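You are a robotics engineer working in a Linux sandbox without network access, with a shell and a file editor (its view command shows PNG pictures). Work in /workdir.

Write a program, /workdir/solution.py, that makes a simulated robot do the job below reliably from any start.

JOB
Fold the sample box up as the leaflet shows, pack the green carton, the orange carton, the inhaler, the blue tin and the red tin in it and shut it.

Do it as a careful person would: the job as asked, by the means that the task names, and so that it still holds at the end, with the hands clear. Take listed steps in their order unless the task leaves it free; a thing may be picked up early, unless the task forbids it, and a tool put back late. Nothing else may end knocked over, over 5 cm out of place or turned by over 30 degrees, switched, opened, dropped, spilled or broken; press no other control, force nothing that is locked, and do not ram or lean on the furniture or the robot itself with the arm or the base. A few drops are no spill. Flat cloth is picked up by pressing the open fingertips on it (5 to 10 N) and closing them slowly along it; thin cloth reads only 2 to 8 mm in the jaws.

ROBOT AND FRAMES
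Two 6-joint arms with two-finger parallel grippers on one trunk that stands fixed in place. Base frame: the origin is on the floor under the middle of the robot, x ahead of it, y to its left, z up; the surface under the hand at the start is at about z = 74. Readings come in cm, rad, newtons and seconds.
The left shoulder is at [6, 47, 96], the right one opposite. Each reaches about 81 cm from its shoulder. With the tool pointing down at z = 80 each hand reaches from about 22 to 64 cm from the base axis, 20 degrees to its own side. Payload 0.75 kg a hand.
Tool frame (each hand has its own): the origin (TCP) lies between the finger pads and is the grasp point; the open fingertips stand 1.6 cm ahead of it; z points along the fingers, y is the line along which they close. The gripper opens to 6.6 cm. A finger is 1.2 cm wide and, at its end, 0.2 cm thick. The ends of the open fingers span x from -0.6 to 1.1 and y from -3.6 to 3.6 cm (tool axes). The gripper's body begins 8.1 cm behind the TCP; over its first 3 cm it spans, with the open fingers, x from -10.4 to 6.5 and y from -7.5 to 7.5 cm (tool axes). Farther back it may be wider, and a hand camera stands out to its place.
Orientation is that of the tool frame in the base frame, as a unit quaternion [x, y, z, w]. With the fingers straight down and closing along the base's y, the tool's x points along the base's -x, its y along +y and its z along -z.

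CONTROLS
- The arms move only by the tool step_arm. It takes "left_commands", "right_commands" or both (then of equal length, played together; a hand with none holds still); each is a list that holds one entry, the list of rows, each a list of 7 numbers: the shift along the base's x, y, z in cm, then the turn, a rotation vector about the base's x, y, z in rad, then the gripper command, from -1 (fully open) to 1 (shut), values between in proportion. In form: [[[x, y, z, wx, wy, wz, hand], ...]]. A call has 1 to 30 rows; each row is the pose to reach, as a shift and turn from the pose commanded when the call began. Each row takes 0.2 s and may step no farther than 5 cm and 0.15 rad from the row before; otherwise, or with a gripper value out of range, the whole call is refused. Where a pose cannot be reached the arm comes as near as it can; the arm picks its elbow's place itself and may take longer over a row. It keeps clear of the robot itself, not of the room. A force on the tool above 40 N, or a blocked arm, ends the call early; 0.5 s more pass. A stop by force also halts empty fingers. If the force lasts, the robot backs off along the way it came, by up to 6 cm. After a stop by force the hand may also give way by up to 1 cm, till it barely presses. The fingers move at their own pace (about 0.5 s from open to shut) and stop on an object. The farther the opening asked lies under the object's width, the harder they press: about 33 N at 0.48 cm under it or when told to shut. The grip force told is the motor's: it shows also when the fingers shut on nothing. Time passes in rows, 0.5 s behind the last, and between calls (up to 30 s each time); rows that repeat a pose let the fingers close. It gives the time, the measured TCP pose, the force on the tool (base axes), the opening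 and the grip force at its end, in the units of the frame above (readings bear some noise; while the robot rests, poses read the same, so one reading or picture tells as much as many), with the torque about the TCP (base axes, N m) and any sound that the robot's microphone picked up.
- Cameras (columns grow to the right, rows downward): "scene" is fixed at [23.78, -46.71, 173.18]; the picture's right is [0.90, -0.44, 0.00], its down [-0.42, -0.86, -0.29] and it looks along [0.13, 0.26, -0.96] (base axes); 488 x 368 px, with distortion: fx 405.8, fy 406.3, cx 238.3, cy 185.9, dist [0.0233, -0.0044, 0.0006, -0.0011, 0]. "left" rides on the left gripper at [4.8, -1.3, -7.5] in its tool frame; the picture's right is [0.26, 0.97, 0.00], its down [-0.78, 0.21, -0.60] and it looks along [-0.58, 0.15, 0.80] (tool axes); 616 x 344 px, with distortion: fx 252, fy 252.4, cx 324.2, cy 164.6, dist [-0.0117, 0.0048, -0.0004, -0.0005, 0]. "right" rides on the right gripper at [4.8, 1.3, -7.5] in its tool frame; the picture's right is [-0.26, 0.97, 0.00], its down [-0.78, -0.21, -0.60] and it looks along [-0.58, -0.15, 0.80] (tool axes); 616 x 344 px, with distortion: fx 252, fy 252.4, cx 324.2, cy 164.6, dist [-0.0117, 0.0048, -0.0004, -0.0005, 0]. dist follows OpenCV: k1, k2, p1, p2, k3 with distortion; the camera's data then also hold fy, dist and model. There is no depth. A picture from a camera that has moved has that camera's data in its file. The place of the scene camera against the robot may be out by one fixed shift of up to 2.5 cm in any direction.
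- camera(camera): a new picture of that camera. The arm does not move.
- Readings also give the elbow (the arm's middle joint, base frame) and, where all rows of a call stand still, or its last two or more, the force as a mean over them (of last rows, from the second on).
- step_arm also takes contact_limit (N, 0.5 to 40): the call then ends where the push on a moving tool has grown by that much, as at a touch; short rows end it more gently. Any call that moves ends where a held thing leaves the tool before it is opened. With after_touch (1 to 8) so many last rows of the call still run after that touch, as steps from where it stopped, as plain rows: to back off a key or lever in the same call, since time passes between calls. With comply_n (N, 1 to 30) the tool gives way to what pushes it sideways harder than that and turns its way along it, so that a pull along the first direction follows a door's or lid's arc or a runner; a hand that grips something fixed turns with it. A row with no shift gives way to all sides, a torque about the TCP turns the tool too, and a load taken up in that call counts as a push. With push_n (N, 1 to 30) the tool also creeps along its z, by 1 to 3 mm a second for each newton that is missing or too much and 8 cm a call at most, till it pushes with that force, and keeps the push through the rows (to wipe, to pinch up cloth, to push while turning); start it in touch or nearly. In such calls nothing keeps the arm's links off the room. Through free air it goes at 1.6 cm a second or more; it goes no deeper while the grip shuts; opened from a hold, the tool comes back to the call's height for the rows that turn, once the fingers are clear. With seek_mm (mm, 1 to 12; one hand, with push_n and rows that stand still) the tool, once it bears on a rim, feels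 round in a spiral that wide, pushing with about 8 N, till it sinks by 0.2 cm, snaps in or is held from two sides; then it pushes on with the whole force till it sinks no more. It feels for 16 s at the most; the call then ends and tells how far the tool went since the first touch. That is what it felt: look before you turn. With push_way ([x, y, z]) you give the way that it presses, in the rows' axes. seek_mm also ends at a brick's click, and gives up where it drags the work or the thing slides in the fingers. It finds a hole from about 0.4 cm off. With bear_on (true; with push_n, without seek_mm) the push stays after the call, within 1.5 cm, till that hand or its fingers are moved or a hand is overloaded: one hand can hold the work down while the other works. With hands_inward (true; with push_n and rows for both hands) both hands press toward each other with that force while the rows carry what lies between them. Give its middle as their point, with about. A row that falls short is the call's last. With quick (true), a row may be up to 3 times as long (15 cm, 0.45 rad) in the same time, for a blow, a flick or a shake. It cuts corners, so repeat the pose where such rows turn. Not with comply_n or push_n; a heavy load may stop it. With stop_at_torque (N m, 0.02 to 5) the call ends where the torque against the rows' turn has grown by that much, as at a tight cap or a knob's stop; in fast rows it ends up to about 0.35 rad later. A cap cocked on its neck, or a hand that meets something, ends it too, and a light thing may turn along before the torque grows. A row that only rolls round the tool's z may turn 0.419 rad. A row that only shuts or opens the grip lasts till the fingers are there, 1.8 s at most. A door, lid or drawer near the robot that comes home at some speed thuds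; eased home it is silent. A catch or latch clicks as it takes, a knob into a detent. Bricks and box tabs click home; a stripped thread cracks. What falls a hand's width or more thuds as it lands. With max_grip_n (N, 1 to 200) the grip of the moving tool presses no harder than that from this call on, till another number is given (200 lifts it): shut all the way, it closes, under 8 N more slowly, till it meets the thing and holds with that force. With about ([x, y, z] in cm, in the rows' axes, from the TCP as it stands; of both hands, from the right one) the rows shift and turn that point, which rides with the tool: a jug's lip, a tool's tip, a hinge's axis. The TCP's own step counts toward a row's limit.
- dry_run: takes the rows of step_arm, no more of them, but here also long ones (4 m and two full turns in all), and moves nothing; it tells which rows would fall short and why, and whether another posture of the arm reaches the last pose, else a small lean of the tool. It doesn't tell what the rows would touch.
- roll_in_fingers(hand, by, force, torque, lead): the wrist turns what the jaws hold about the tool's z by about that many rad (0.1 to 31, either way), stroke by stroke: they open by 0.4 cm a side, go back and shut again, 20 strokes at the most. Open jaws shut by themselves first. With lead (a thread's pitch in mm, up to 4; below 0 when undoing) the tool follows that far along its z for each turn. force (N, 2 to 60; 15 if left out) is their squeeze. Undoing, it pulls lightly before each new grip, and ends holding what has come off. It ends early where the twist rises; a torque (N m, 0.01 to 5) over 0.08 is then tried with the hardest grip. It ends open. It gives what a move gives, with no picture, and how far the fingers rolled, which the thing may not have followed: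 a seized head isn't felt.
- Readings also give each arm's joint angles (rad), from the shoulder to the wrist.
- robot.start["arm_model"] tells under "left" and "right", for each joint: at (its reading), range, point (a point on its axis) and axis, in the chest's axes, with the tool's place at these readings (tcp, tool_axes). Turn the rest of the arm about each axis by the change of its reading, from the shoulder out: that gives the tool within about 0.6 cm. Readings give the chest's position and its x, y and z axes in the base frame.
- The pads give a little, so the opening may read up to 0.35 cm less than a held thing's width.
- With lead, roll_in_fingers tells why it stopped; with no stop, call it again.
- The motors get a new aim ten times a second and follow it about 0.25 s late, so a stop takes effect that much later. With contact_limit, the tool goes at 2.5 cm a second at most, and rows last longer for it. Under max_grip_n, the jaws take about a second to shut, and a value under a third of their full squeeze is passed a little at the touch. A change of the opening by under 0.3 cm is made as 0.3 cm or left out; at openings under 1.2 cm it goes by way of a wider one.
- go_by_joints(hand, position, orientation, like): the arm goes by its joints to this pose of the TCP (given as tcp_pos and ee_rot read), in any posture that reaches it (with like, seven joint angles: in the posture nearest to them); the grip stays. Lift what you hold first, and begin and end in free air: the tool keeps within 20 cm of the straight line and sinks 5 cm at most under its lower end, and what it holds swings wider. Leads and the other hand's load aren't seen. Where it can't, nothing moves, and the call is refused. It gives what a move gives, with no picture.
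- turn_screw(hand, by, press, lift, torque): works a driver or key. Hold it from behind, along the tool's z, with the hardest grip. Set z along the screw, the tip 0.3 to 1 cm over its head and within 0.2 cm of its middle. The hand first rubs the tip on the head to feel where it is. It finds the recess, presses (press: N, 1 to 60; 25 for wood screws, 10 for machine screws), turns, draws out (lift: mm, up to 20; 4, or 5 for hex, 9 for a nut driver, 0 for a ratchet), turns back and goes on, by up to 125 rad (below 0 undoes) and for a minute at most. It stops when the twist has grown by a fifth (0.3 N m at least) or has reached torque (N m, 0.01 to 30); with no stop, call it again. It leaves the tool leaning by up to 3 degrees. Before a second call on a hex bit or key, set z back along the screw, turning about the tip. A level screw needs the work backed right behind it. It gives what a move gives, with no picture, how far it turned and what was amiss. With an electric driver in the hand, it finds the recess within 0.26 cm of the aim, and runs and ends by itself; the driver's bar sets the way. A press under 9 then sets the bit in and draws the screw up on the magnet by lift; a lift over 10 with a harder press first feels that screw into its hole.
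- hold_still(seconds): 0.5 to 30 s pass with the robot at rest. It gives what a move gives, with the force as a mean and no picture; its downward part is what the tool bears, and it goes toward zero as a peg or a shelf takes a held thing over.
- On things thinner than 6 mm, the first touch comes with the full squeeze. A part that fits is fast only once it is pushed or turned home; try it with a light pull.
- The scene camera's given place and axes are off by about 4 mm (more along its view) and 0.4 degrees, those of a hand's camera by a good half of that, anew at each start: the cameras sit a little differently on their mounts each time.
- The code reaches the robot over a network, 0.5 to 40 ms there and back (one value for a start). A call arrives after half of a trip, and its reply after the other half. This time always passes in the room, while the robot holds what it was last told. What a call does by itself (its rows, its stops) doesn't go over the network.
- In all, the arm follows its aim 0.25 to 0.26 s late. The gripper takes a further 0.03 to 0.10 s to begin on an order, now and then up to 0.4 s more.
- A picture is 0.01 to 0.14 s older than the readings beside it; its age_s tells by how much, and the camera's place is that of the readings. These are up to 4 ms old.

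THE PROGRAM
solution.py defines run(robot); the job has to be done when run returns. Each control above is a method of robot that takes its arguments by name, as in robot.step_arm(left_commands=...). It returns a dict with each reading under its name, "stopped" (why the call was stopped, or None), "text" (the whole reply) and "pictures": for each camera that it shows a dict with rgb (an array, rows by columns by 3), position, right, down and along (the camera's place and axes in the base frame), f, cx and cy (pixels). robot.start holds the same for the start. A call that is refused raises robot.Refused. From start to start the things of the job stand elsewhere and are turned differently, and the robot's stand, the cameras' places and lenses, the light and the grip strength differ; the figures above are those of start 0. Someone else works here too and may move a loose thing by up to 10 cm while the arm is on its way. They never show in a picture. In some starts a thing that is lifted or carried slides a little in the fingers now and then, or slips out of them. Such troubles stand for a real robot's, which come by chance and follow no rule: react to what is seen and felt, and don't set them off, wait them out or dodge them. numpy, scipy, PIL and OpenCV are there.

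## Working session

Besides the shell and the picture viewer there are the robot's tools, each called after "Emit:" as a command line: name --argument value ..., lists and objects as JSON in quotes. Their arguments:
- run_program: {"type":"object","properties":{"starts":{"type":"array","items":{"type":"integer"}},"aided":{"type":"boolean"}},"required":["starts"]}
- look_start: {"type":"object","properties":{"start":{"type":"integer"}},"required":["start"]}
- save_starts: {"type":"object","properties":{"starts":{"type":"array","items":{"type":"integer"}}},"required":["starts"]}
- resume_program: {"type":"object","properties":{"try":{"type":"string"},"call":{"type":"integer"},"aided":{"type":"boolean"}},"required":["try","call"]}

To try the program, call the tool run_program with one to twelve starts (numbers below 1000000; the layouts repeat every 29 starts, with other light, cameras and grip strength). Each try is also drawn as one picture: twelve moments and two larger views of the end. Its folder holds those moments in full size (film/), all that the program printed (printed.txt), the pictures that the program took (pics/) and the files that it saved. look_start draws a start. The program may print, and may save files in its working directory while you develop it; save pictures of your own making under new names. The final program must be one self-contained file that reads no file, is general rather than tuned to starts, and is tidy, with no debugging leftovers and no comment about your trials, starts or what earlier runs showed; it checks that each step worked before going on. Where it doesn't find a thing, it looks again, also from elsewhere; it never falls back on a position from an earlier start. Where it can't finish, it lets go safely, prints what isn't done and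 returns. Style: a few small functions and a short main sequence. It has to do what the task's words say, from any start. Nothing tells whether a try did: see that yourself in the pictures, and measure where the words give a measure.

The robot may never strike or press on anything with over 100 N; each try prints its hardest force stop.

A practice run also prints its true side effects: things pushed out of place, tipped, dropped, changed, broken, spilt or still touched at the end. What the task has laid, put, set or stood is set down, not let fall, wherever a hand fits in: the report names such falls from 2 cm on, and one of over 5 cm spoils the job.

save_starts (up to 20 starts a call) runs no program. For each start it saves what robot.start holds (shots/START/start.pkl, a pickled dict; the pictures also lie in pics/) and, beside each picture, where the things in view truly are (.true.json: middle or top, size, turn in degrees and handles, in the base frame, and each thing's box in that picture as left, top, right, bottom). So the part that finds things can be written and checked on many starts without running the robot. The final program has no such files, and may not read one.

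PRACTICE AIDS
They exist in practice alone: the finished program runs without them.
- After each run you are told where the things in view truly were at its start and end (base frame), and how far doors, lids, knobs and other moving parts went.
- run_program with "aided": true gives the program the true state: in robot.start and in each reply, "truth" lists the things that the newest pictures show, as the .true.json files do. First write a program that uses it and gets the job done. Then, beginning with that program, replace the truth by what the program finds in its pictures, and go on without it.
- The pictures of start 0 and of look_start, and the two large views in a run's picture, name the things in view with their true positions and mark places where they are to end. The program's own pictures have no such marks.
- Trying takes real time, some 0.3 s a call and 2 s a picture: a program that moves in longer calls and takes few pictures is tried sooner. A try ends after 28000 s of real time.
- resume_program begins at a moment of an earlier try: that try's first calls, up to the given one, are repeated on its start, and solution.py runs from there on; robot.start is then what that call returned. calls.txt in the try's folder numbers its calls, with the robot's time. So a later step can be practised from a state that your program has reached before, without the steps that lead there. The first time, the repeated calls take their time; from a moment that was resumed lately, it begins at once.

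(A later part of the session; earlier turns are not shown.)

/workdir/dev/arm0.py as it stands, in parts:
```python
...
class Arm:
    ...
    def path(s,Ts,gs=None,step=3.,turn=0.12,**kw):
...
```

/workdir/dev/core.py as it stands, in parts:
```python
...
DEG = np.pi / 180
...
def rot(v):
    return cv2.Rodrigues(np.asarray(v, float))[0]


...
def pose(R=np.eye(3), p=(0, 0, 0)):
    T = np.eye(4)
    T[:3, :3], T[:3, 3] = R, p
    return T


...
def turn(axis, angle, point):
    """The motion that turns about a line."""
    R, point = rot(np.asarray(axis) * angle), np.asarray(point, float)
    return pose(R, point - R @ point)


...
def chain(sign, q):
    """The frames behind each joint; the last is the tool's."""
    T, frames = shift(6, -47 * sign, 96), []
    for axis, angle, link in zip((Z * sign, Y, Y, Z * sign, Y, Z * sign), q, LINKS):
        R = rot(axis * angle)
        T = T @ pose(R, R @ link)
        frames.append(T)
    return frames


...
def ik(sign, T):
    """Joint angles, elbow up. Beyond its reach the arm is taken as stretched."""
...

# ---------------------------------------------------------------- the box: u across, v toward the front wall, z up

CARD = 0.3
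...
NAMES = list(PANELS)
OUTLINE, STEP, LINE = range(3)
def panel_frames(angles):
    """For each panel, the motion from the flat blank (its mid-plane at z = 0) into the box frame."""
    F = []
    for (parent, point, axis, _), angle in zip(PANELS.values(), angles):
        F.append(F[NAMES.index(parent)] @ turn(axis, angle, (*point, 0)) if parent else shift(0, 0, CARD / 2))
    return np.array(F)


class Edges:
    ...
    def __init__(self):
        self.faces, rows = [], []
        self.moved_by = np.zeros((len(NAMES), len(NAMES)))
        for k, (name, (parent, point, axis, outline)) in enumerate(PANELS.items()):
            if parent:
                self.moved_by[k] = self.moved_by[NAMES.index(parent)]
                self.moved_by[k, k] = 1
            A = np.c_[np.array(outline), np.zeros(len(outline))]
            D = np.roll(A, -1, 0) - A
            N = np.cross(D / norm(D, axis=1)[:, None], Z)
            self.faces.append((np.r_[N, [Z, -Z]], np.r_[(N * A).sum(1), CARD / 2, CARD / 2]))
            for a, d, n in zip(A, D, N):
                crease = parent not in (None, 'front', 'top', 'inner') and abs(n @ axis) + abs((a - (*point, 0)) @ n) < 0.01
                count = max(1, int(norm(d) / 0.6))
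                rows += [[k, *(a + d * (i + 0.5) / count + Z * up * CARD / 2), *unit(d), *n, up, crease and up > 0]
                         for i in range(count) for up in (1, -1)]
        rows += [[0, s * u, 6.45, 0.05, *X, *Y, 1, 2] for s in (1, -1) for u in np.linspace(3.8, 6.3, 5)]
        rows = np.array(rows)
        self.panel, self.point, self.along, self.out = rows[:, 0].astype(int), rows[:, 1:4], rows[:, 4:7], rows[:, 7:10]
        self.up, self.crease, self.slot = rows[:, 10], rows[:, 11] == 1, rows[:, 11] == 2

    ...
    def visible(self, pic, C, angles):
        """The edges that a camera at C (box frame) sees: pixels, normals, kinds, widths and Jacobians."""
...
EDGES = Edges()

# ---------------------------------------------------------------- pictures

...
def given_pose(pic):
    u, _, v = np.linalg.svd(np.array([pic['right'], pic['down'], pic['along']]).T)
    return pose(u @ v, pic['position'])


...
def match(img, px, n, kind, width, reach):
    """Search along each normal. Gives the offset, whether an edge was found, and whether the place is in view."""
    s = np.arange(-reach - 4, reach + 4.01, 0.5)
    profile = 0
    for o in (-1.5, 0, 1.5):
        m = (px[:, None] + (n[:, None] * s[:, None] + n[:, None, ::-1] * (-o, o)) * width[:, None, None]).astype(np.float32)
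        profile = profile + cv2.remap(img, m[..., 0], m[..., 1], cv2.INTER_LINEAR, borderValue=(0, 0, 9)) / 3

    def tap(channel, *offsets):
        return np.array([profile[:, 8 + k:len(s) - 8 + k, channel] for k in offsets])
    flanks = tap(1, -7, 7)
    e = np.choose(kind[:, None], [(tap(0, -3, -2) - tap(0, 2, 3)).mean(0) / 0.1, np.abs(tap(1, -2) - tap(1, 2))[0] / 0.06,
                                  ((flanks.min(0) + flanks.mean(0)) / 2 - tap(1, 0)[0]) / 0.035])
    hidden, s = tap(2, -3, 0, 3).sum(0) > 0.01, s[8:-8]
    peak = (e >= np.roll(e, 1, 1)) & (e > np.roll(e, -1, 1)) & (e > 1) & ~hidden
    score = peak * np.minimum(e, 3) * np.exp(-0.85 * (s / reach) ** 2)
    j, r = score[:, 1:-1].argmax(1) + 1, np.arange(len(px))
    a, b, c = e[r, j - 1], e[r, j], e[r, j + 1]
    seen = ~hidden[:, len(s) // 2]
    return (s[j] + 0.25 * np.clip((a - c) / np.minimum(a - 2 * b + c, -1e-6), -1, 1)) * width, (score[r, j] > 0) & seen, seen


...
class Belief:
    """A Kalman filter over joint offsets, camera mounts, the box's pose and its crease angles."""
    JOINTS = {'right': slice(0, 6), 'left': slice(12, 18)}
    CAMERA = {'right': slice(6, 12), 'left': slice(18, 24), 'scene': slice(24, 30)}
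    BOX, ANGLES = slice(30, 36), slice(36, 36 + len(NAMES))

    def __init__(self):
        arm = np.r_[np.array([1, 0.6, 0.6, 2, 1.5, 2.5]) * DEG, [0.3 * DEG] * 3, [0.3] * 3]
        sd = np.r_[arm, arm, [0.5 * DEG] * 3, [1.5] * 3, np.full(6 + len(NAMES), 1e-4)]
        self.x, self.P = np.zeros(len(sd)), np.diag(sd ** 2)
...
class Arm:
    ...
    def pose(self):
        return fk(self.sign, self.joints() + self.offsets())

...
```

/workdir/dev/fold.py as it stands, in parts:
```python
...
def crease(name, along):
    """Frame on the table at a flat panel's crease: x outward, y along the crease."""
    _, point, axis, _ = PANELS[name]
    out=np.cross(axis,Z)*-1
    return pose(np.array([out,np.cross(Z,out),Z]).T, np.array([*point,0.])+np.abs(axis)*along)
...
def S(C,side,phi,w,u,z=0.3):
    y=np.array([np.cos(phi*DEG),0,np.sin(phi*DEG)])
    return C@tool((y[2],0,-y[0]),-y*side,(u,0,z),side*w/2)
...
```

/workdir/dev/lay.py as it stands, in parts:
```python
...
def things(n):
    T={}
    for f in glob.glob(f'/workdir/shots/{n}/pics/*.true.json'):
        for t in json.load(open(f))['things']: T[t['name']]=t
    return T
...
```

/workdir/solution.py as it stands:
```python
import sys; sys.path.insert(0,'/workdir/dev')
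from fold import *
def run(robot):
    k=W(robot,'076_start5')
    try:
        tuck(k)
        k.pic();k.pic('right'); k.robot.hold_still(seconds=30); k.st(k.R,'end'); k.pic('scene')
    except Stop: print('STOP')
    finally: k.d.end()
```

```bash
cd /workdir; cat > dev/c3.py <<'E'
import sys; sys.path.insert(0,'/workdir/dev')
from fold import *
from lay import things
import glob
for n in range(29):
    b=things(n)['sample box']; B=pose(rot(Z*(b['yaw']-180)*DEG),(*b['centre'][:2],74))
    out=''
    for al in (0,4):
        C=B@crease('far side',al)
        q=np.array([ik(1,S(C,1,p,5.5,-1)) for p in np.linspace(-4,47,30)])
        out+=' | q4min %3.0f q3 %4.0f..%4.0f elbow %.2f'%(q[:,4].min()/DEG,q[0,3]/DEG,q[-1,3]/DEG,q[:,2].min())
    print(n,b['centre'][:2],round((b['yaw']+360)%360-180),out)
for f in sorted(glob.glob('runs/0[3-7]*/log.pkl')):
    log,_=pickle.load(open(f,'rb')); q=np.array([r['right_joint angles'] for *_,r in log if 'right_joint angles' in r])
    if len(q) and (q[:,5].min()<0.3 or np.abs(q[:,4]).max()>1.8): print(f,q[:,5].min(),q[:,4].min(),q[:,4].max())
E
python dev/c3.py
```

```text
0 [42.4, -26.6] 6  | q4min  15 q3    1..-125 elbow 1.18 | q4min  18 q3    2..-113 elbow 1.08
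1 [32.9, -17.8] -22  | q4min  37 q3    4.. -73 elbow 1.63 | q4min  42 q3    4.. -67 elbow 1.45
2 [36.0, -31.3] -3  | q4min  15 q3    2..-128 elbow 1.66 | q4min  19 q3    2..-116 elbow 1.58
3 [34.4, -15.5] 21  | q4min  17 q3    2..-117 elbow 1.15 | q4min  21 q3    2..-105 elbow 1.03
4 [32.2, -12.4] -30  | q4min  45 q3    5.. -59 elbow 1.58 | q4min  51 q3    4.. -56 elbow 1.37
5 [37.1, -15.0] 6  | q4min  26 q3    2.. -94 elbow 1.08 | q4min  31 q3    2.. -84 elbow 0.89
6 [27.6, -22.7] -6  | q4min  25 q3    4.. -97 elbow 1.85 | q4min  29 q3    4.. -88 elbow 1.72
7 [27.1, -23.6] -24  | q4min  29 q3    5.. -79 elbow 2.01 | q4min  33 q3    5.. -73 elbow 1.87
8 [32.9, -15.7] -18  | q4min  38 q3    4.. -73 elbow 1.53 | q4min  43 q3    4.. -67 elbow 1.35
9 [29.8, -22.2] -14  | q4min  28 q3    4.. -88 elbow 1.80 | q4min  33 q3    4.. -80 elbow 1.66
10 [36.2, -8.1] 15  | q4min  27 q3    2.. -85 elbow 0.54 | q4min  32 q3    2.. -76 elbow 0.20
11 [34.5, -22.2] -7  | q4min  26 q3    3.. -97 elbow 1.56 | q4min  30 q3    3.. -88 elbow 1.42
12 [33.2, -6.6] -15  | q4min  48 q3    4.. -62 elbow 1.13 | q4min  54 q3    4.. -58 elbow 0.82
13 [32.0, -14.3] 22  | q4min  18 q3    2..-115 elbow 1.21 | q4min  22 q3    2..-103 elbow 1.09
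14 [27.2, -24.1] -9  | q4min  24 q3    4.. -96 elbow 1.91 | q4min  28 q3    4.. -88 elbow 1.79
15 [29.1, -16.8] 31  | q4min  12 q3    1..-136 elbow 1.41 | q4min  16 q3    2..-124 elbow 1.33
16 [34.5, -11.6] -11  | q4min  40 q3    3.. -72 elbow 1.24 | q4min  45 q3    3.. -66 elbow 1.01
17 [29.6, -17.9] -8  | q4min  31 q3    4.. -85 elbow 1.65 | q4min  35 q3    4.. -78 elbow 1.50
18 [38.0, -9.3] -30  | q4min  53 q3    4.. -57 elbow 1.19 | q4min  60 q3    4.. -54 elbow 0.89
19 [38.9, -23.6] 20  | q4min   9 q3    1..-144 elbow 1.24 | q4min  13 q3    1..-130 elbow 1.18
20 [29.4, -17.5] -27  | q4min  37 q3    5.. -67 elbow 1.80 | q4min  42 q3    5.. -63 elbow 1.63
21 [36.7, -21.5] -2  | q4min  24 q3    3..-101 elbow 1.40 | q4min  29 q3    3.. -91 elbow 1.26
22 [43.7, -17.2] -2  | q4min  29 q3    2.. -85 elbow 0.76 | q4min  33 q3    2.. -76 elbow 0.35
23 [45.9, -25.8] -11  | q4min  26 q3    2.. -93 elbow 1.03 | q4min  30 q3    2.. -84 elbow 0.82
24 [39.3, -24.9] -9  | q4min  25 q3    3..-100 elbow 1.40 | q4min  29 q3    3.. -90 elbow 1.26
25 [38.7, -10.5] 22  | q4min  19 q3    1.. -98 elbow 0.33 | q4min  23 q3    2.. -86 elbow 0.20
26 [43.6, -22.3] 11  | q4min  15 q3    1..-118 elbow 0.92 | q4min  19 q3    2..-105 elbow 0.78
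27 [35.2, -19.9] -10  | q4min  30 q3    3.. -88 elbow 1.48 | q4min  35 q3    3.. -80 elbow 1.33
28 [29.8, -12.0] 25  | q4min  19 q3    2..-111 elbow 1.18 | q4min  23 q3    2..-100 elbow 1.05
runs/043_start5/log.pkl 0.52 -1.815 0.073
runs/055_start5/log.pkl 0.45 -0.293 1.965
runs/063_start5/log.pkl 0.578 -2.354 0.169
runs/064_start5/log.pkl 0.321 -2.306 0.07
```

```bash
mkdir -p /workdir/src; cd /workdir; cat > src/p1.py <<'E'
"""Folds the sample box from its flat blank, packs the five samples and shuts it.

Lengths are in cm. The box frame has u across the box, v toward its front wall and z up from the table.
"""
import re
from itertools import product

import cv2
import numpy as np
from numpy.linalg import inv, norm
from scipy.spatial.transform import Rotation

X, Y, Z = np.eye(3)
DEG = np.pi / 180
TABLE = 74.0


class Failed(Exception):
    pass


def need(ok, what='a move was stopped'):
    if not ok:
        raise Failed(what)


# ---------------------------------------------------------------- geometry

def rot(v):
    return cv2.Rodrigues(np.asarray(v, float))[0]


def rotvec(R):
    return Rotation.from_matrix(R).as_rotvec()


def pose(R=np.eye(3), p=(0, 0, 0)):
    T = np.eye(4)
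    T[:3, :3], T[:3, 3] = R, p
    return T


def twist(d):
    return pose(rot(d[:3]), d[3:])


def shift(*p):
    return pose(p=p)


def turn(axis, angle, point):
    """The motion that turns about a line."""
    R, point = rot(np.asarray(axis) * angle), np.asarray(point, float)
    return pose(R, point - R @ point)


def lying(x, y, yaw, z=TABLE):
    """Level frames, one or many."""
    x, y, yaw = np.broadcast_arrays(x, y, yaw * DEG)
    c, s, o = np.cos(yaw), np.sin(yaw), np.zeros(x.shape)
    return np.stack([c, -s, o, x, s, c, o, y, o, o, o + 1, o + z, o, o, o, o + 1], -1).reshape(*x.shape, 4, 4)


def heading(T):
    return np.arctan2(T[..., 1, 0], T[..., 0, 0]) / DEG


def at(T, p):
    return np.asarray(p, float) @ np.swapaxes(T[..., :3, :3], -1, -2) + (T[..., None, :3, 3] if T.ndim > 2 else T[:3, 3])


def unit(v):
    return np.asarray(v, float) / norm(v)


def polar(degrees, r=1):
    return r * np.array([np.cos(degrees * DEG), np.sin(degrees * DEG)])


def between(A, B, f):
    return pose(rot(rotvec(B[:3, :3] @ A[:3, :3].T) * f) @ A[:3, :3], A[:3, 3] + (B[:3, 3] - A[:3, 3]) * f)


def fractions(count):
    count = max(1, int(np.ceil(count)))
    return np.arange(1, count + 1) / count


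def lattice(*axes):
    return [a.ravel() for a in np.meshgrid(*axes, indexing='ij')]


# ---------------------------------------------------------------- arm kinematics (sign: right 1, left -1)

SIGN = {'right': 1, 'left': -1}
LIMITS = np.array([[-3.05, -1.81, 0.035, -3.05, -1.83, -3.05], [3.05, 1.22, 3.1, 3.05, 2.19, 3.05]])
LINKS = ((0, 0, 0), (6, 0, 30), (0, 0, 30), (0, 0, 0), (0, 0, 0), (0, 0, 19.97))
MOUNT = {'right': twist([-0.448, -0.582, 1.759, 4.8, 1.3, -7.5]), 'left': twist([-0.544, -0.418, 1.264, 4.8, -1.3, -7.5])}


def chain(sign, q):
    """The frames behind each joint; the last is the tool's."""
    T, frames = shift(6, -47 * sign, 96), []
    for axis, angle, link in zip((Z * sign, Y, Y, Z * sign, Y, Z * sign), q, LINKS):
        R = rot(axis * angle)
        T = T @ pose(R, R @ link)
        frames.append(T)
    return frames


def fk(sign, q):
    return chain(sign, q)[-1]


def wrist(sign, T):
    """The wrist's place, from the shoulder."""
    return T[..., :3, 3] - LINKS[5][2] * T[..., :3, 2] - (6, -47 * sign, 96)


def ik(sign, T):
    """Joint angles for one pose or many, elbow up. Beyond its reach the arm is taken as stretched."""
    x, y, z = np.moveaxis(wrist(sign, T), -1, 0)
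    upper, bend = np.hypot(6, 30), np.arctan2(6, 30)
    elbow = np.arccos(np.clip((x * x + y * y + z * z - upper ** 2 - 900) / (60 * upper), -1, 1))
    lift = np.arctan2(np.hypot(x, y), z) - np.arctan2(30 * np.sin(elbow), upper + 30 * np.cos(elbow))
    waist = np.arctan2(y, x)
    c, s, C, S = np.cos(waist), np.sin(waist), np.cos(lift + elbow), np.sin(lift + elbow)
    M = np.stack([c * C, s * C, -S, -s, c, 0 * c, c * S, s * S, C], -1).reshape(*c.shape, 3, 3) @ T[..., :3, :3]
    roll, spin = np.arctan2(M[..., 1, 2], M[..., 0, 2]), np.arctan2(M[..., 2, 1], -M[..., 2, 0])
    return np.stack([waist * sign, lift - bend, elbow + bend, roll * sign, np.arccos(np.clip(M[..., 2, 2], -1, 1)), spin * sign], -1)


E
python - <<'E'
s=open('/workdir/dev/core.py').read()
a=s.index('# ---------------------------------------------------------------- the box'); b=s.index('# ---------------------------------------------------------------- pictures')
open('/workdir/src/p2.py','w').write(s[a:b])
E
cat > src/p3.py <<'E'
# ---------------------------------------------------------------- pictures

CELL = 0.25     # of the maps that pictures are laid out on


def pixels(pic, q):
    depth = np.maximum(q[..., 2], 1e-3)
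    x, y = q[..., 0] / depth, q[..., 1] / depth
    k1, k2, p1, p2 = pic.get('dist', np.zeros(4))[:4]
    r = np.minimum(x * x + y * y, 4)
    d = 1 + k1 * r + k2 * r * r
    return np.stack([pic['f'] * (x * d + 2 * p1 * x * y + p2 * (r + 2 * x * x)) + pic['cx'],
                     pic.get('fy', pic['f']) * (y * d + p1 * (r + 2 * y * y) + 2 * p2 * x * y) + pic['cy']], -1)


def inside(pic, px, margin):
    return ((px > margin) & (px < np.array(pic['rgb'].shape[1::-1]) - 1 - margin)).all(-1)


def grown(mask, size):
    return cv2.dilate(mask.astype(np.uint8), np.ones((size, size))) > 0


class View:
    """A picture, balanced so that the table is grey, and where it shows card (1), table (-1) or neither."""

    def __init__(self, name, pic, belief):
        self.name, self.pic, self.belief = name, pic, belief
        u, _, v = np.linalg.svd(np.array([pic['right'], pic['down'], pic['along']]).T)
        self.given = pose(u @ v, pic['position'])
        rgb = cv2.GaussianBlur(pic['rgb'].astype(np.float32), (0, 0), 0.8) + 6
        if name not in belief.tint:
            table = self.map(rgb, (32, -15, TABLE), 45)[:, 130:-130].reshape(-1, 3)
            table = table[table.mean(1) > 0.6 * np.percentile(rgb.mean(2), 90)]
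            brown = np.log(table[:, 0] / table[:, 2])
            belief.tint[name] = np.median(table[brown < np.percentile(brown, 15) + 0.12], 0)
        rgb /= belief.tint[name]
        self.rgb = rgb = rgb / np.float32(np.percentile(rgb.max(2), 85))
        self.brown, self.light = np.log(rgb[..., 0] / rgb[..., 2]), rgb.max(2)
        dark = ((self.light < 0.5) & (self.brown < 0.15) | (self.light < 0.2)).astype(np.uint8)
        self.dark = grown(cv2.morphologyEx(dark, cv2.MORPH_OPEN, np.ones((5, 5))), 7)
        self.card = np.clip(self.brown / 0.08 - 1.9, np.clip(4 - self.light / 0.15, -1, 0), 1) * ~grown(dark, 3)
        self.layers = np.dstack([self.brown, np.log(rgb.mean(2)), self.dark]).astype(np.float32)

    def camera(self, x=None):
        """Where the camera truly was."""
        x, C = self.belief.x if x is None else x, self.given
        if self.name in SIGN:
            sign = SIGN[self.name]
            q = ik(sign, C @ inv(MOUNT[self.name]))
            C = fk(sign, q + x[Belief.JOINTS[self.name]]) @ inv(fk(sign, q)) @ C
        return C @ twist(x[Belief.CAMERA[self.name]])

    def sample(self, layer, points):
        px = np.clip(pixels(self.pic, at(inv(self.camera()), points)), -9, 999).astype(np.float32)
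        return cv2.remap(layer.astype(np.float32), px, None, cv2.INTER_LINEAR)

    def map(self, layer, middle, half):
        """A layer of the picture, laid out on the level square about a point."""
        s = np.arange(-half, half + 0.01, CELL)
        return self.sample(layer, np.stack(np.meshgrid(s, s, 0), -1)[:, :, 0] + middle)


def silhouette(bodies, eye, middle, half):
    """What convex bodies cover of such a map, seen from the eye."""
    mask = np.zeros([int(2 * half / CELL) + 1] * 2, np.uint8)
    for P in bodies:
        P = eye + (P - eye) * (eye[2] - middle[2]) / np.maximum(eye[2] - P[:, 2:], 2)
        cv2.fillConvexPoly(mask, cv2.convexHull((((P - middle)[:, :2] + half) / CELL * 8).astype(np.int32)), 1, shift=3)
    return mask.astype(np.float32)


def seek(views, layers, bodies, T, half, span, turns, rim=0):
    """Slide and turn bodies from T till their silhouettes cover the most evidence. Gives the pose and that area."""
    middle, best = T[:3, 3], (T, -np.inf)
    maps = [(view.map(layer, middle, half + span), view.camera()[:3, 3]) for view, layer in zip(views, layers)]
    for yaw in turns:
        turned, score = T @ lying(0, 0, yaw, 0), 0
        for evidence, eye in maps:
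            mask = silhouette([at(turned, P) for P in bodies], eye, middle, half)
            score = score + cv2.matchTemplate(evidence, 2 * mask - grown(mask, 2 * int(rim / CELL) + 1), cv2.TM_CCORR)
        _, top, _, cell = cv2.minMaxLoc(score * CELL ** 2)
        if top > best[1]:
            best = shift(*np.array(cell) * CELL - span, 0) @ turned, top
    return best


def match(layers, px, n, kind, width, reach):
    """Search along each normal. Gives the offset, whether an edge was found, and whether the place is in view."""
    s = np.arange(-reach - 4, reach + 4.01, 0.5)
    profile = 0
    for o in (-1.5, 0, 1.5):
        m = (px[:, None] + (n[:, None] * s[:, None] + n[:, None, ::-1] * (-o, o)) * width[:, None, None]).astype(np.float32)
        profile = profile + cv2.remap(layers, m, None, cv2.INTER_LINEAR, borderValue=(0, 0, 9)) / 3

    def tap(channel, *offsets):
        return np.array([profile[:, 8 + k:len(s) - 8 + k, channel] for k in offsets])
    flanks = tap(1, -7, 7)
    e = np.choose(kind[:, None], [(tap(0, -3, -2) - tap(0, 2, 3)).mean(0) / 0.1, np.abs(tap(1, -2) - tap(1, 2))[0] / 0.06,
                                  ((flanks.min(0) + flanks.mean(0)) / 2 - tap(1, 0)[0]) / 0.035])
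    hidden, s = tap(2, -3, 0, 3).sum(0) > 0.01, s[8:-8]
    peak = (e >= np.roll(e, 1, 1)) & (e > np.roll(e, -1, 1)) & (e > 1) & ~hidden
    score = peak * np.minimum(e, 3) * np.exp(-0.85 * (s / reach) ** 2)
    j, r = score[:, 1:-1].argmax(1) + 1, np.arange(len(px))
    a, b, c = e[r, j - 1], e[r, j], e[r, j + 1]
    seen = ~hidden[:, len(s) // 2]
    return (s[j] + 0.25 * np.clip((a - c) / np.minimum(a - 2 * b + c, -1e-6), -1, 1)) * width, (score[r, j] > 0) & seen, seen


# ---------------------------------------------------------------- what is known: calibration, box pose, crease angles

class Belief:
    """A Kalman filter over joint offsets, camera mounts, the box's pose and its crease angles."""
    JOINTS = {'right': slice(0, 6), 'left': slice(12, 18)}
    CAMERA = {'right': slice(6, 12), 'left': slice(18, 24), 'scene': slice(24, 30)}
    BOX, ANGLES = slice(30, 33), slice(33, 33 + len(NAMES))

    def __init__(self):
        arm = np.r_[np.array([1, 0.6, 0.6, 2, 1.5, 2.5]) * DEG, [0.3 * DEG] * 3, [0.3] * 3]
        sd = np.r_[arm, arm, [0.5 * DEG] * 3, [1.5] * 3, np.full(3 + len(NAMES), 1e-4)]
        self.x, self.P, self.tint = np.zeros(len(sd)), np.diag(sd ** 2), {}

    def reset(self, index, value, sd):
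        self.P[index, :] = self.P[:, index] = 0
        self.x[index], self.P[index, index] = value, sd ** 2

    def place(self, B, sd):
        for k, (value, s) in enumerate(((B[0, 3], sd), (B[1, 3], sd), (heading(B) * DEG, sd / 20))):
            self.reset(self.BOX.start + k, value, s)

    def expect(self, name, degrees, sd):
        self.reset(self.ANGLES.start + NAMES.index(name), degrees * DEG, sd * DEG)

    def angle(self, name):
        return self.x[self.ANGLES][NAMES.index(name)] / DEG

    def box(self, x=None):
        b = (self.x if x is None else x)[self.BOX]
        return lying(b[0], b[1], b[2] / DEG)

    def frames(self, angles={}):
        return panel_frames([angles.get(name, self.angle(name)) * DEG for name in NAMES])

    def bodies(self, angles={}):
        return [at(T, slab) for T, slab in zip(self.frames(angles), EDGES.slabs)]

    def fit(self, views, reaches, start=None):
        """Fit the card's edges to pictures. Gives, for each edge point in view, its panel and whether it was met."""
        size = len(self.x)
        play = np.concatenate([np.repeat([0.08 * DEG, 0.04] if v.name in SIGN else [0.01 * DEG, 0.01], 3) for v in views])
        W = np.diag(np.r_[np.zeros(size), play ** -2.])
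        W[:size, :size] = inv(self.P)
        x0 = np.r_[self.x, 0 * play]
        x, A = x0.copy(), np.zeros((len(views), 6, len(x0)))
        if start is not None:
            x[self.BOX] = *start[:2, 3], heading(start) * DEG

        def eye(i, x):
            return inv(self.box(x)) @ views[i].camera(x) @ twist(x[size + 6 * i:][:6])
        for i, view in enumerate(views):
            back = inv(eye(i, x))
            for k in np.r_[self.JOINTS.get(view.name, []), self.CAMERA[view.name], self.BOX, size + 6 * i + np.arange(6)]:
                D = back @ eye(i, x + 1e-5 * (np.arange(len(x)) == k))
                A[i, :, int(k)] = np.array([D[2, 1], D[0, 2], D[1, 0], *D[:3, 3]]) / 1e-5
        for reach in reaches:
            rows = []
            for i, view in enumerate(views):
                px, n, kind, width, by_camera, by_angle, panel = EDGES.visible(view.pic, eye(i, x), x[self.ANGLES])
                J = by_camera @ A[i]
                J[:, self.ANGLES] = by_angle
                if len(px):
                    rows.append((J, kind, width, panel, *match(view.layers, px, n, kind, width, reach)))
            need(rows, 'the box is out of sight')
            J, kind, width, panel, offset, found, seen = map(np.concatenate, zip(*rows))
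            dx = np.zeros(len(x))
            for k in range(5):
                sd = max(0.7, reach / (2 + k)) * np.sqrt(width)
                w = (found & ((kind == OUTLINE) | (reach <= 10))) / (1 + ((offset - J @ dx) / sd) ** 2) ** 2 / (4 * sd ** 2)
                H = J.T @ (J * w[:, None]) + W
                dx = np.linalg.solve(H, J.T @ (w * offset) - W @ (x - x0))
            x += dx
        P = inv(H)[:size, :size]
        self.x, self.P = x[:size], (P + P.T) / 2
        return panel[seen], (found & (np.abs(offset - J @ dx) < 1.5 * np.sqrt(width)))[seen]


# ---------------------------------------------------------------- finding the blank, the leaflet and the board

SHEET = turn(Y, -60 * DEG, (0, 0, 0)) @ shift(0, 0, 0)
DRAWINGS = np.array([(22.2, -15, 2, 4.5), (22.2, -5, 1.7, 4.5), (22.2, 5.2, 1.8, 4.4), (21.4, 15.3, 2.1, 4.6),
                     (13.6, -15.1, 3.6, 3.8), (13.1, -5.4, 3.4, 2.6), (13.3, 4.9, 2.7, 2.6), (13.8, 15.1, 2.3, 4.5),
                     (4.9, 10.1, 3.7, 4), (4.5, -10, 4, 3.2)])       # on the leaflet: up, left, half height, half width


def block(length, width, low, high):
    return np.array(list(product((-length / 2, length / 2), (-width / 2, width / 2), (low, high))))


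def find_blank(views, belief, B, span, turns):
    """The pose of the box near B, by its silhouette, and the area of card that this covers."""
    return seek(views, [v.card for v in views], belief.bodies(), B, 36, span, turns)


def find_leaflet(views):
    """The frame on the table under the middle of the leaflet's lower edge, x toward its back; None if unseen."""
    def best(frames, directions):
        ring = np.array([polar(a, r) for r in (0.6, 1.35) for a in directions])
        flat = (DRAWINGS[:, None, :2] + DRAWINGS[:, None, 2:] * ring).reshape(-1, 2)
        points, score = at(frames, np.c_[flat[:, 0] * 0.5, flat[:, 1], 0.8 + flat[:, 0] * 0.866]), 0
        for view in views:
            value = view.sample(np.where(view.dark, 0, 1 + np.clip(view.brown, -0.1, 0.2)), points)
            value = value.reshape(len(frames), len(DRAWINGS), 2, -1)
            contrast = (value[:, :, 0] - value[:, :, 1]).mean(2) - value.std(3).mean(2)
            score = score + (np.maximum(contrast, 0) * (value.min((2, 3)) > 0.8)).sum(1)
        return frames[score.argmax()], score.max()
    T, _ = best(lying(*lattice(np.arange(41, 72, 1.2), np.arange(-50, 5, 1.6), np.arange(-33, 34, 3))), (45, 135, 225, 315))
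    for step in (0.4, 0.15):
        s = np.arange(-4, 5) * step
        T, score = best(T @ lying(*lattice(s, s, 2.5 * s), 0), range(0, 360, 30))
    return T, score


def find_board(views):
    """The pose of the dark board that the samples lie on."""
    layers = [np.where(np.abs(v.card) > 0.5, -1, np.clip(-v.brown / 0.15 - 0.5, 0, 1)) for v in views]
    T = lying(47, 15, 0, TABLE + 0.9)
    for span, turns in ((22, range(0, 180, 6)), (2, range(-4, 5))):
        T, score = seek(views, layers, [block(16, 28, 0, 0)], T, 19, span, turns, rim=2.5)
    return T, score


E
python - <<'E'
s=open('/workdir/src/p2.py').read()
s=s.replace("self.faces, rows = [], []","self.faces, self.slabs, rows = [], [], []")
s=s.replace("            for a, d, n in zip(A, D, N):","            self.slabs.append(np.r_[A + Z * CARD / 2, A - Z * CARD / 2])\n            for a, d, n in zip(A, D, N):")
open('/workdir/src/p2.py','w').write(s)
E
cat > dev/lib.py <<'E'
import glob,os,sys,pickle,json,time
for _f in sorted(glob.glob('/workdir/src/p[0-9].py')): exec(compile(open(_f).read(),_f,'exec'),globals())
np.set_printoptions(precision=2,suppress=True,linewidth=170)
def things(n):
    T={}
    for f in glob.glob(f'/workdir/shots/{n}/pics/*.true.json'):
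        for t in json.load(open(f))['things']: T[t['name']]=t
    return T
def grid(ims,n):
    ims=list(ims); h=max(i.shape[0] for i in ims); w=max(i.shape[1] for i in ims)
    ims=[cv2.copyMakeBorder(i,0,h-i.shape[0],0,w-i.shape[1],0) for i in ims]
    while len(ims)%n: ims.append(ims[0]*0)
    return np.vstack([np.hstack(ims[i:i+n]) for i in range(0,len(ims),n)])
def xyw(T): return '(%5.1f %5.1f %4.0f)'%(T[0,3],T[1,3],heading(T))
E
cat > dev/c4.py <<'E'
import sys; sys.path.insert(0,'/workdir/dev')
from lib import *
res={}
for n in range(40):
    s=pickle.load(open(f'shots/{n}/start.pkl','rb')); T=things(n); b=Belief(); t0=time.time()
    V={c:View(c,s['pictures'][c],b) for c in ('scene','right','left')}
    B,sc=find_blank([V['scene'],V['right']],b,lying(35,-18,0),22,range(-45,46,5))
    tb=T['sample box']; t1=time.time()
    L,ls=find_leaflet([V['scene']]); L2,ls2=find_leaflet([V['right']]); t2=time.time()
    D,ds=find_board([V['scene'],V['left']]); t3=time.time()
    g,o=T['green carton'],T.get('orange carton'); G=lying(*g['centre'][:2],g['yaw'])@shift(0,-10.8,0)
    res[n]=(lying(*tb['centre'][:2],tb['yaw']-180),L,L2,G)
    print('%2d'%n,xyw(inv(res[n][0])@B),'%4.0f'%sc,'leaf',xyw(L),'%.2f'%ls,xyw(L2),'%.2f'%ls2,'board',xyw(inv(G)@D),'%4.0f'%ds,'%.1f %.1f %.1f'%(t1-t0,t2-t1,t3-t2))
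pickle.dump(res,open('dev/lay.pkl','wb'))
E
python dev/c4.py
```

```text
 0 (  1.5  -0.8   -1) 1842 leaf ( 70.5 -25.6   14) 1.55 ( 67.9 -27.3   12) 1.23 board ( -0.4   1.3 -171)  187 0.4 0.5 0.1
 1 ( -0.9  -0.3  -13) 1171 leaf ( 52.2 -22.9   -1) 1.18 ( 46.1 -22.8   -1) 0.44 board ( -1.0  -0.2 -178)  356 0.3 0.3 0.1
 2 (  0.8  -1.4   -2) 1695 leaf ( 65.1 -34.2  -15) 1.71 ( 68.4 -36.9  -13) 0.62 board ( -1.4   1.7  177)  412 0.4 0.3 0.1
 3 (  1.3  -1.0   -1) 1402 leaf ( 64.9 -14.0  -16) 1.59 ( 61.5 -12.1  -16) 1.02 board ( 17.6  -5.6  -26)  232 0.4 0.4 0.1
 4 ( -0.8   0.6   -0) 1699 leaf ( 57.4 -19.5    9) 1.59 ( 54.2 -19.3    6) 1.00 board (  0.2  -0.4  178)  405 0.3 0.3 0.1
 5 ( -0.5  -1.7   -1) 1586 leaf ( 57.5 -28.7    4) 1.61 ( 56.5 -27.8   10) 0.47 board (  8.7  -8.7   75)  193 0.3 0.3 0.1
 6 ( -1.2   1.1    1) 1228 leaf ( 55.6 -31.8    6) 1.72 ( 53.2 -32.8    5) 0.83 board ( -0.5   0.2  170)  394 0.3 0.5 0.1
 7 (  1.4   0.2   -6) 1138 leaf ( 55.9 -25.7  -10) 0.97 ( 53.3 -26.2  -10) 1.03 board ( -0.4   2.0 -180)  442 0.4 0.3 0.1
 8 (  0.0  -1.4   -2) 1555 leaf ( 51.4 -28.3    7) 1.35 ( 51.7 -29.8    6) 0.56 board (  0.7   0.0  180)  338 0.3 0.3 0.1
 9 (  0.0   0.7    4) 1272 leaf ( 54.6 -27.6    7) 1.15 ( 55.3 -29.5    6) 0.81 board (  2.5  -0.4 -169)  251 0.4 0.4 0.1
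10 ( -0.4  -1.6    0) 1562 leaf ( 58.8 -22.6  -16) 1.75 ( 62.6 -22.8  -15) 0.56 board (  2.0   0.7  180)  204 0.3 0.3 0.1
11 ( -3.2   1.8   -8)  853 leaf ( 59.8 -24.2   -7) 1.46 ( 53.7 -26.6  -14) 0.50 board ( -1.0   2.7    9)  199 0.3 0.3 0.1
12 ( -1.2  -2.0   -0) 1312 leaf ( 50.1 -22.2   -5) 1.74 ( 48.9 -22.5  -14) 0.51 board (  4.7  -8.4   64)  242 0.4 0.4 0.1
13 ( -1.7  -0.1   -2) 1562 leaf ( 51.0 -19.2    6) 1.56 ( 49.2 -20.9    2) 0.88 board (  0.4   2.6   -0)  449 0.4 0.3 0.1
14 ( -1.1  -2.1   -1)  847 leaf ( 49.0 -35.2    8) 0.36 ( 57.0 -12.5   -0) 0.22 board ( -0.9   0.4 -174)  232 0.4 0.4 0.1
15 ( -1.3  -0.0   -1) 1222 leaf ( 59.3 -16.9  -10) 1.22 ( 59.0 -17.0  -14) 0.55 board ( -1.7   2.6    8)  246 0.4 0.4 0.1
16 (  0.9  -0.5    1) 1673 leaf ( 61.4 -17.9   15) 0.80 ( 57.6 -17.6    9) 0.66 board (  0.7   1.3 -178)  366 0.3 0.3 0.1
17 ( -0.7  -1.2    3) 1493 leaf ( 54.1 -25.6   -4) 1.18 ( 56.3 -26.5    3) 0.84 board (  3.2   0.1  106)  182 0.4 0.3 0.1
18 ( -1.9  -0.2   -0) 1137 leaf ( 56.6 -16.4    6) 1.54 ( 54.1 -14.4    9) 0.60 board (  1.1   0.2 -180)  389 0.4 0.5 0.1
19 (  2.1  -0.4    0) 1596 leaf ( 69.1 -18.4  -13) 1.63 ( 72.0 -20.2  -14) 0.65 board ( -0.4   0.5  155)  378 0.3 0.3 0.1
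20 (  0.8   0.9    2) 1073 leaf ( 62.8 -28.4    6) 1.68 ( 63.3 -29.4    4) 0.70 board ( -6.2  -3.7  -38)  276 0.3 0.3 0.1
21 ( -2.4  -0.6    2) 1643 leaf ( 67.0 -19.2  -19) 1.80 ( 62.1 -20.5  -22) 0.43 board (  1.9   0.9 -178)  386 0.4 0.4 0.1
22 (  0.1  -1.3    2) 1639 leaf ( 65.4 -21.9  -14) 1.13 ( 63.0 -18.7   -2) 0.76 board (  1.8   1.7  179)  253 0.3 0.3 0.1
23 ( -2.0   1.5    1) 1654 leaf ( 67.6 -20.3    1) 1.20 ( 66.6 -20.3    0) 0.94 board ( -0.3   0.4  168)  428 0.3 0.3 0.1
24 ( -0.2   1.1   -1) 1495 leaf ( 69.0 -27.2    6) 1.60 ( 65.0 -27.5    3) 1.07 board ( -1.6  -1.3   -1)  233 0.4 0.4 0.1
25 ( -1.9   2.4    3) 1443 leaf ( 70.6 -19.4  -13) 1.63 ( 68.3 -15.0  -18) 1.05 board (  1.2  -1.4  178)  534 0.3 0.4 0.1
26 ( -0.4  -0.4   -1) 1383 leaf ( 68.4 -23.6   14) 1.14 ( 69.8 -19.2   15) 1.08 board ( -0.2  -1.6  176)  211 0.3 0.3 0.1
27 ( -0.7  -1.2   -5) 1476 leaf ( 55.2 -30.4    6) 1.74 ( 54.7 -32.0    5) 0.94 board ( -2.2   0.6  -12)  318 0.4 0.4 0.1
28 ( -1.2  -0.0    0) 1218 leaf ( 57.4 -19.6   -4) 1.75 ( 55.6 -21.1   14) 0.37 board (  0.1   0.4   -3)  426 0.4 0.3 0.1
29 (  1.4  -1.8   -1) 1397 leaf ( 70.3 -27.0   14) 1.48 ( 66.2 -26.7   15) 0.91 board ( -0.8   1.9 -176)  353 0.4 0.4 0.1
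30 ( -4.2   0.1   -3)  865 leaf ( 51.1 -23.9   -1) 1.36 ( 46.2 -22.0   -1) 0.60 board ( -0.2   0.2 -178)  292 0.3 0.4 0.1
31 ( -0.6   2.0    3)  809 leaf ( 64.7 -31.1  -15) 1.00 ( 62.6 -36.1   -3) 0.48 board ( -2.3   0.2 -180)  277 0.3 0.3 0.1
32 (  1.0  -0.4   -1) 1346 leaf ( 63.9 -13.2  -18) 1.06 ( 61.1 -12.6  -12) 0.84 board (  0.6   0.0    0)  588 0.3 0.3 0.1
33 ( -1.9  -0.6   -0) 1367 leaf ( 55.3 -20.7    9) 0.96 ( 54.9 -20.0    6) 0.64 board ( -1.2  -1.3  178)  385 0.4 0.4 0.1
34 ( -1.0  -1.4    4) 1561 leaf ( 59.6 -26.5    4) 1.79 ( 56.8 -28.0    9) 0.90 board (  8.3  -1.3  106)  192 0.3 0.3 0.1
35 ( -0.2   1.2   -4)  928 leaf ( 57.3 -32.6    5) 1.01 ( 54.7 -33.5    7) 0.88 board (  0.2   1.4  176)  428 0.3 0.3 0.1
36 ( -0.6  -0.2   -1) 1262 leaf ( 51.4 -25.5  -10) 0.94 ( 52.3 -25.7  -10) 0.64 board (  1.0  -1.5 -180)  217 0.3 0.4 0.1
37 (  0.6  -2.2   -2) 1169 leaf ( 53.9 -29.9    7) 1.47 ( 51.3 -30.2   11) 0.97 board (  0.4   4.2  176)  417 0.3 0.3 0.1
38 ( -2.0   0.7   -1) 1270 leaf ( 53.6 -27.7    7) 1.67 ( 56.9 -29.7   11) 0.74 board (  0.8  -0.1 -177)  472 0.3 0.3 0.1
39 (  1.2  -2.3    0) 1492 leaf ( 61.6 -23.1  -16) 1.54 ( 60.6 -21.3  -18) 0.56 board (  0.2   2.9 -178)  206 0.3 0.5 0.3
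```

```bash
cd /workdir; cat > dev/c5.py <<'E'
import sys; sys.path.insert(0,'/workdir/dev')
from lib import *
ims=[]
for n in (29,31,32,5,10,11,19,21,22,23,24,25,26,27):
    s=pickle.load(open(f'shots/{n}/start.pkl','rb')); b=Belief(); v=View('scene',s['pictures']['scene'],b)
    m=v.map(v.rgb,(40,-15,74),55)[::-1,80:-100]; im=np.ascontiguousarray((np.clip(m,0,1.2)*210).astype(np.uint8)[...,::-1])
    for x in (18,24): im[:,int((x-5)*4)]=(0,0,255)
    for y in (0,-30): im[int((40-y)*4),:]=(255,0,0)
    cv2.putText(im,str(n),(4,20),0,0.7,(255,0,255),2); ims.append(im)
cv2.imwrite('a.png',grid(ims,7))
E
python dev/c5.py
```

```text
(no output)
```

View /workdir/a.png

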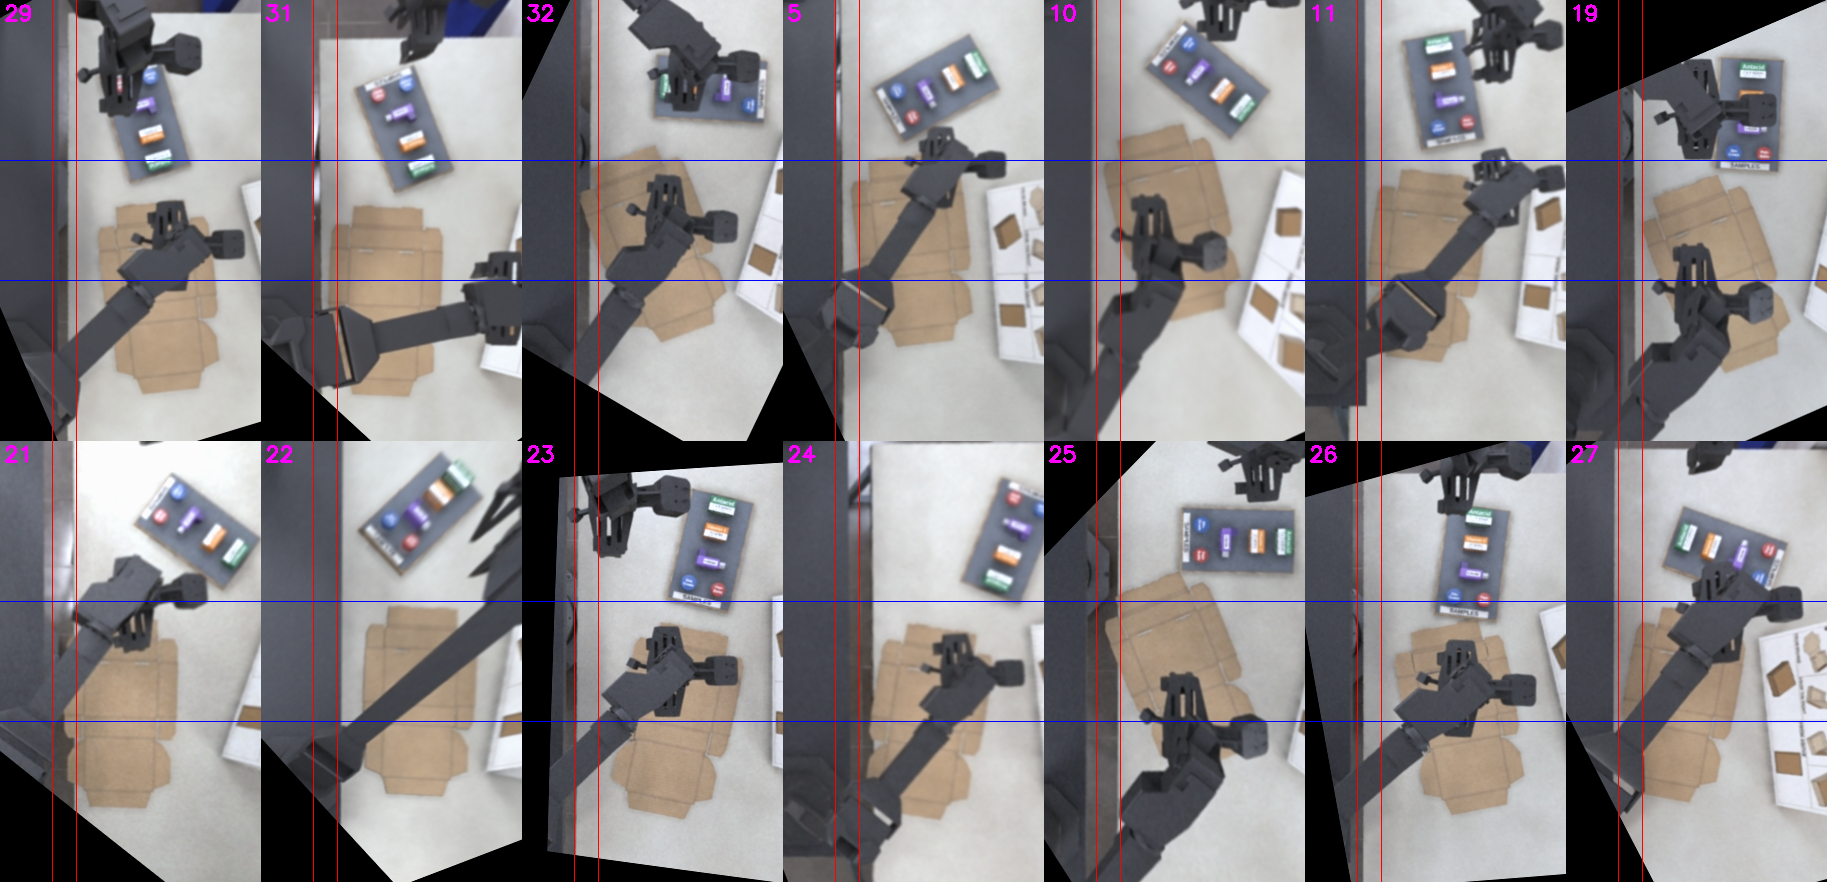

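```bash
cd /workdir; for r in 053 054 068; do echo == $r; sed -n '3,$p' runs/${r}_start5/solution.py | head -9;  cut -c1-150 runs/${r}_start5/log.txt | grep -v "^  !  *[0-9]*  \[''\]" | grep -E "swept|up |firm|open|stroke|fourbar|STOP|!" | awk '{$4=$5=$6=$7=$8=$9=""; print}' | tail -34; done
```

```text
== 053
def run(robot):
    k=W(robot,'047_start5')
    try:
        for n in ('near side','far side'):
            C0=crease(n,0); side=pick_side(k.R,lambda s:[S(k.tr()@C0,s,p,6.6,0) for p in (0,45)])
            fourbar(k,C0,4.87,k.ang(n),side,end=156,first=True); k.pic()
        for n in ('far front ear','far back ear','near back ear','near front ear'):
            ear(k,n); k.pic(); firm(k,n.split()[0]+' side')
        vfold(k); k.pic('scene')
146 t151 fourbar       w2.05 g8 F(2 3 24) [39.6, -15.2, 74.1] -1 FS=74 NS=147 NFE=-24 NBE=-24
148 t154 open       w6.60 g0 F(-6 -8 -3) [39.9, -15.2, 74.2] -1 NS=84 NFE=-6 NBE=-6
! 156 stopped       force on the tool passed its limit at 40 N (t []
STOP        
== 054
def run(robot):
    k=W(robot,'047_start5')
    try:
        for n in ('near side','far side'):
            C0=crease(n,0); side=pick_side(k.R,lambda s:[S(k.tr()@C0,s,p,6.6,0) for p in (0,45)])
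            fourbar(k,C0,4.87,k.ang(n),side,end=156,first=True); k.pic()
        for n in ('far front ear','far back ear','near back ear','near front ear'):
            ear(k,n); k.pic(); firm(k,n.split()[0]+' side')
        vfold(k); k.pic('scene')
147 t153 fourbar       w2.04 g7 F(3 1 20) [39.7, -15.3, 74.1] -1 NS=145 NFE=-19 NBE=-19
149 t156 open       w6.60 g0 F(-6 -7 -4) [40.0, -15.3, 74.1] -1 NS=83 NFE=-3 NBE=-3
158 t167 fourbar       w2.24 g8 F(1 -1 25) [40.1, -15.4, 74.1] -1 FS=148 FFE=-25 FBE=-25
160 t171 open       w6.58 g0 F(-8 -7 2) [39.8, -15.4, 74.1] -1 FS=84 FFE=-6 FBE=-6
168 t187 swept       w0.87 g17 F(7 9 17) [39.9, -15.9, 74.3] 3 tilt 1 front=1 back=-1 FS=77 FFE=124
170 t192 up       w5.47 g0 F(1 1 -5) [39.9, -16.1, 74.2] 2
173 t199 firm       w0.42 g27 F(9 6 3) [39.9, -15.9, 74.6] 3 tilt 3 front=-4 top=2 back=1 FS=93
174 t201 open       w4.02 g0 F(3 1 -5) [39.9, -15.9, 74.2] 3 front=-0 inner=1 FS=84
180 t214 swept       w0.85 g16 F(5 0 17) [39.0, -14.6, 74.5] -5 tilt 3 back=3 FS=68 FBE=126
182 t218 up       w5.36 g0 F(2 1 -6) [38.6, -14.5, 74.1] -4
185 t225 firm       w0.47 g27 F(8 6 2) [38.1, -14.3, 74.5] -3 tilt 2 FS=92 NS=82
186 t227 open       w3.96 g0 F(2 1 -6) [38.1, -14.2, 74.2] -3 back=-0 FS=84
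195 t242 swept       w0.77 g16 F(-1 -5 16) [37.8, -14.2, 74.4] -1 tilt 2 back=2 NS=80 NBE=123
197 t247 up       w5.50 g0 F(1 0 -6) [37.4, -13.6, 74.2] 0
200 t254 firm       w0.51 g27 F(3 3 6) [37.6, -13.6, 74.3] 0 tilt 1 front=0 back=-2 NS=93
201 t256 open       w4.00 g0 F(0 0 -6) [37.7, -13.6, 74.2] 0 back=-1 NS=83
! 205 stopped       held thing left the tool; the commanded pose []
206 t269 swept       w0.36 g13 F(-2 -4 16) [37.2, -13.8, 74.4] -4 tilt 2 front=3 NS=80 NFE=134
208 t274 up       w5.50 g0 F(0 1 -6) [37.4, -13.7, 74.2] -4
211 t282 firm       w0.49 g27 F(4 5 8) [37.7, -13.5, 74.4] -4 tilt 2 front=-1 NS=92
212 t284 open       w4.00 g0 F(0 -1 -6) [37.7, -13.5, 74.2] -4 NS=84
! 215 ['right       far as the arm can: row 1 (row 1: joint 2 at its end (1 is at the shoulder); short by 0.7 cm and 0.0
STOP        
== 068
def run(robot):
    k=W(robot,'066_start5')
    try:
        for n in ('near wing',):
            lift(k,n,-20.1,4.06,goal=90,zt=81,end=172,r=2.8,N=13); k.pic()
        travel(k.R,pose(DOWN,(38,-46,95)),6.6,86); k.pic('right'); k.pic()
        k.pic('scene')
    except Stop: print('STOP')
    finally: k.d.end()
395 t625 stroke       w2.89 g9 F(3 1 20) [36.7, -13.0, 74.2] 7 FBE=70 NW=87
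397 t629 open       w6.58 g0 F(-5 -2 -4) [37.1, -12.8, 74.2] 7 NW=46
! 399 stopped       force on the tool passed its limit at 40 N (t []
STOP        
```

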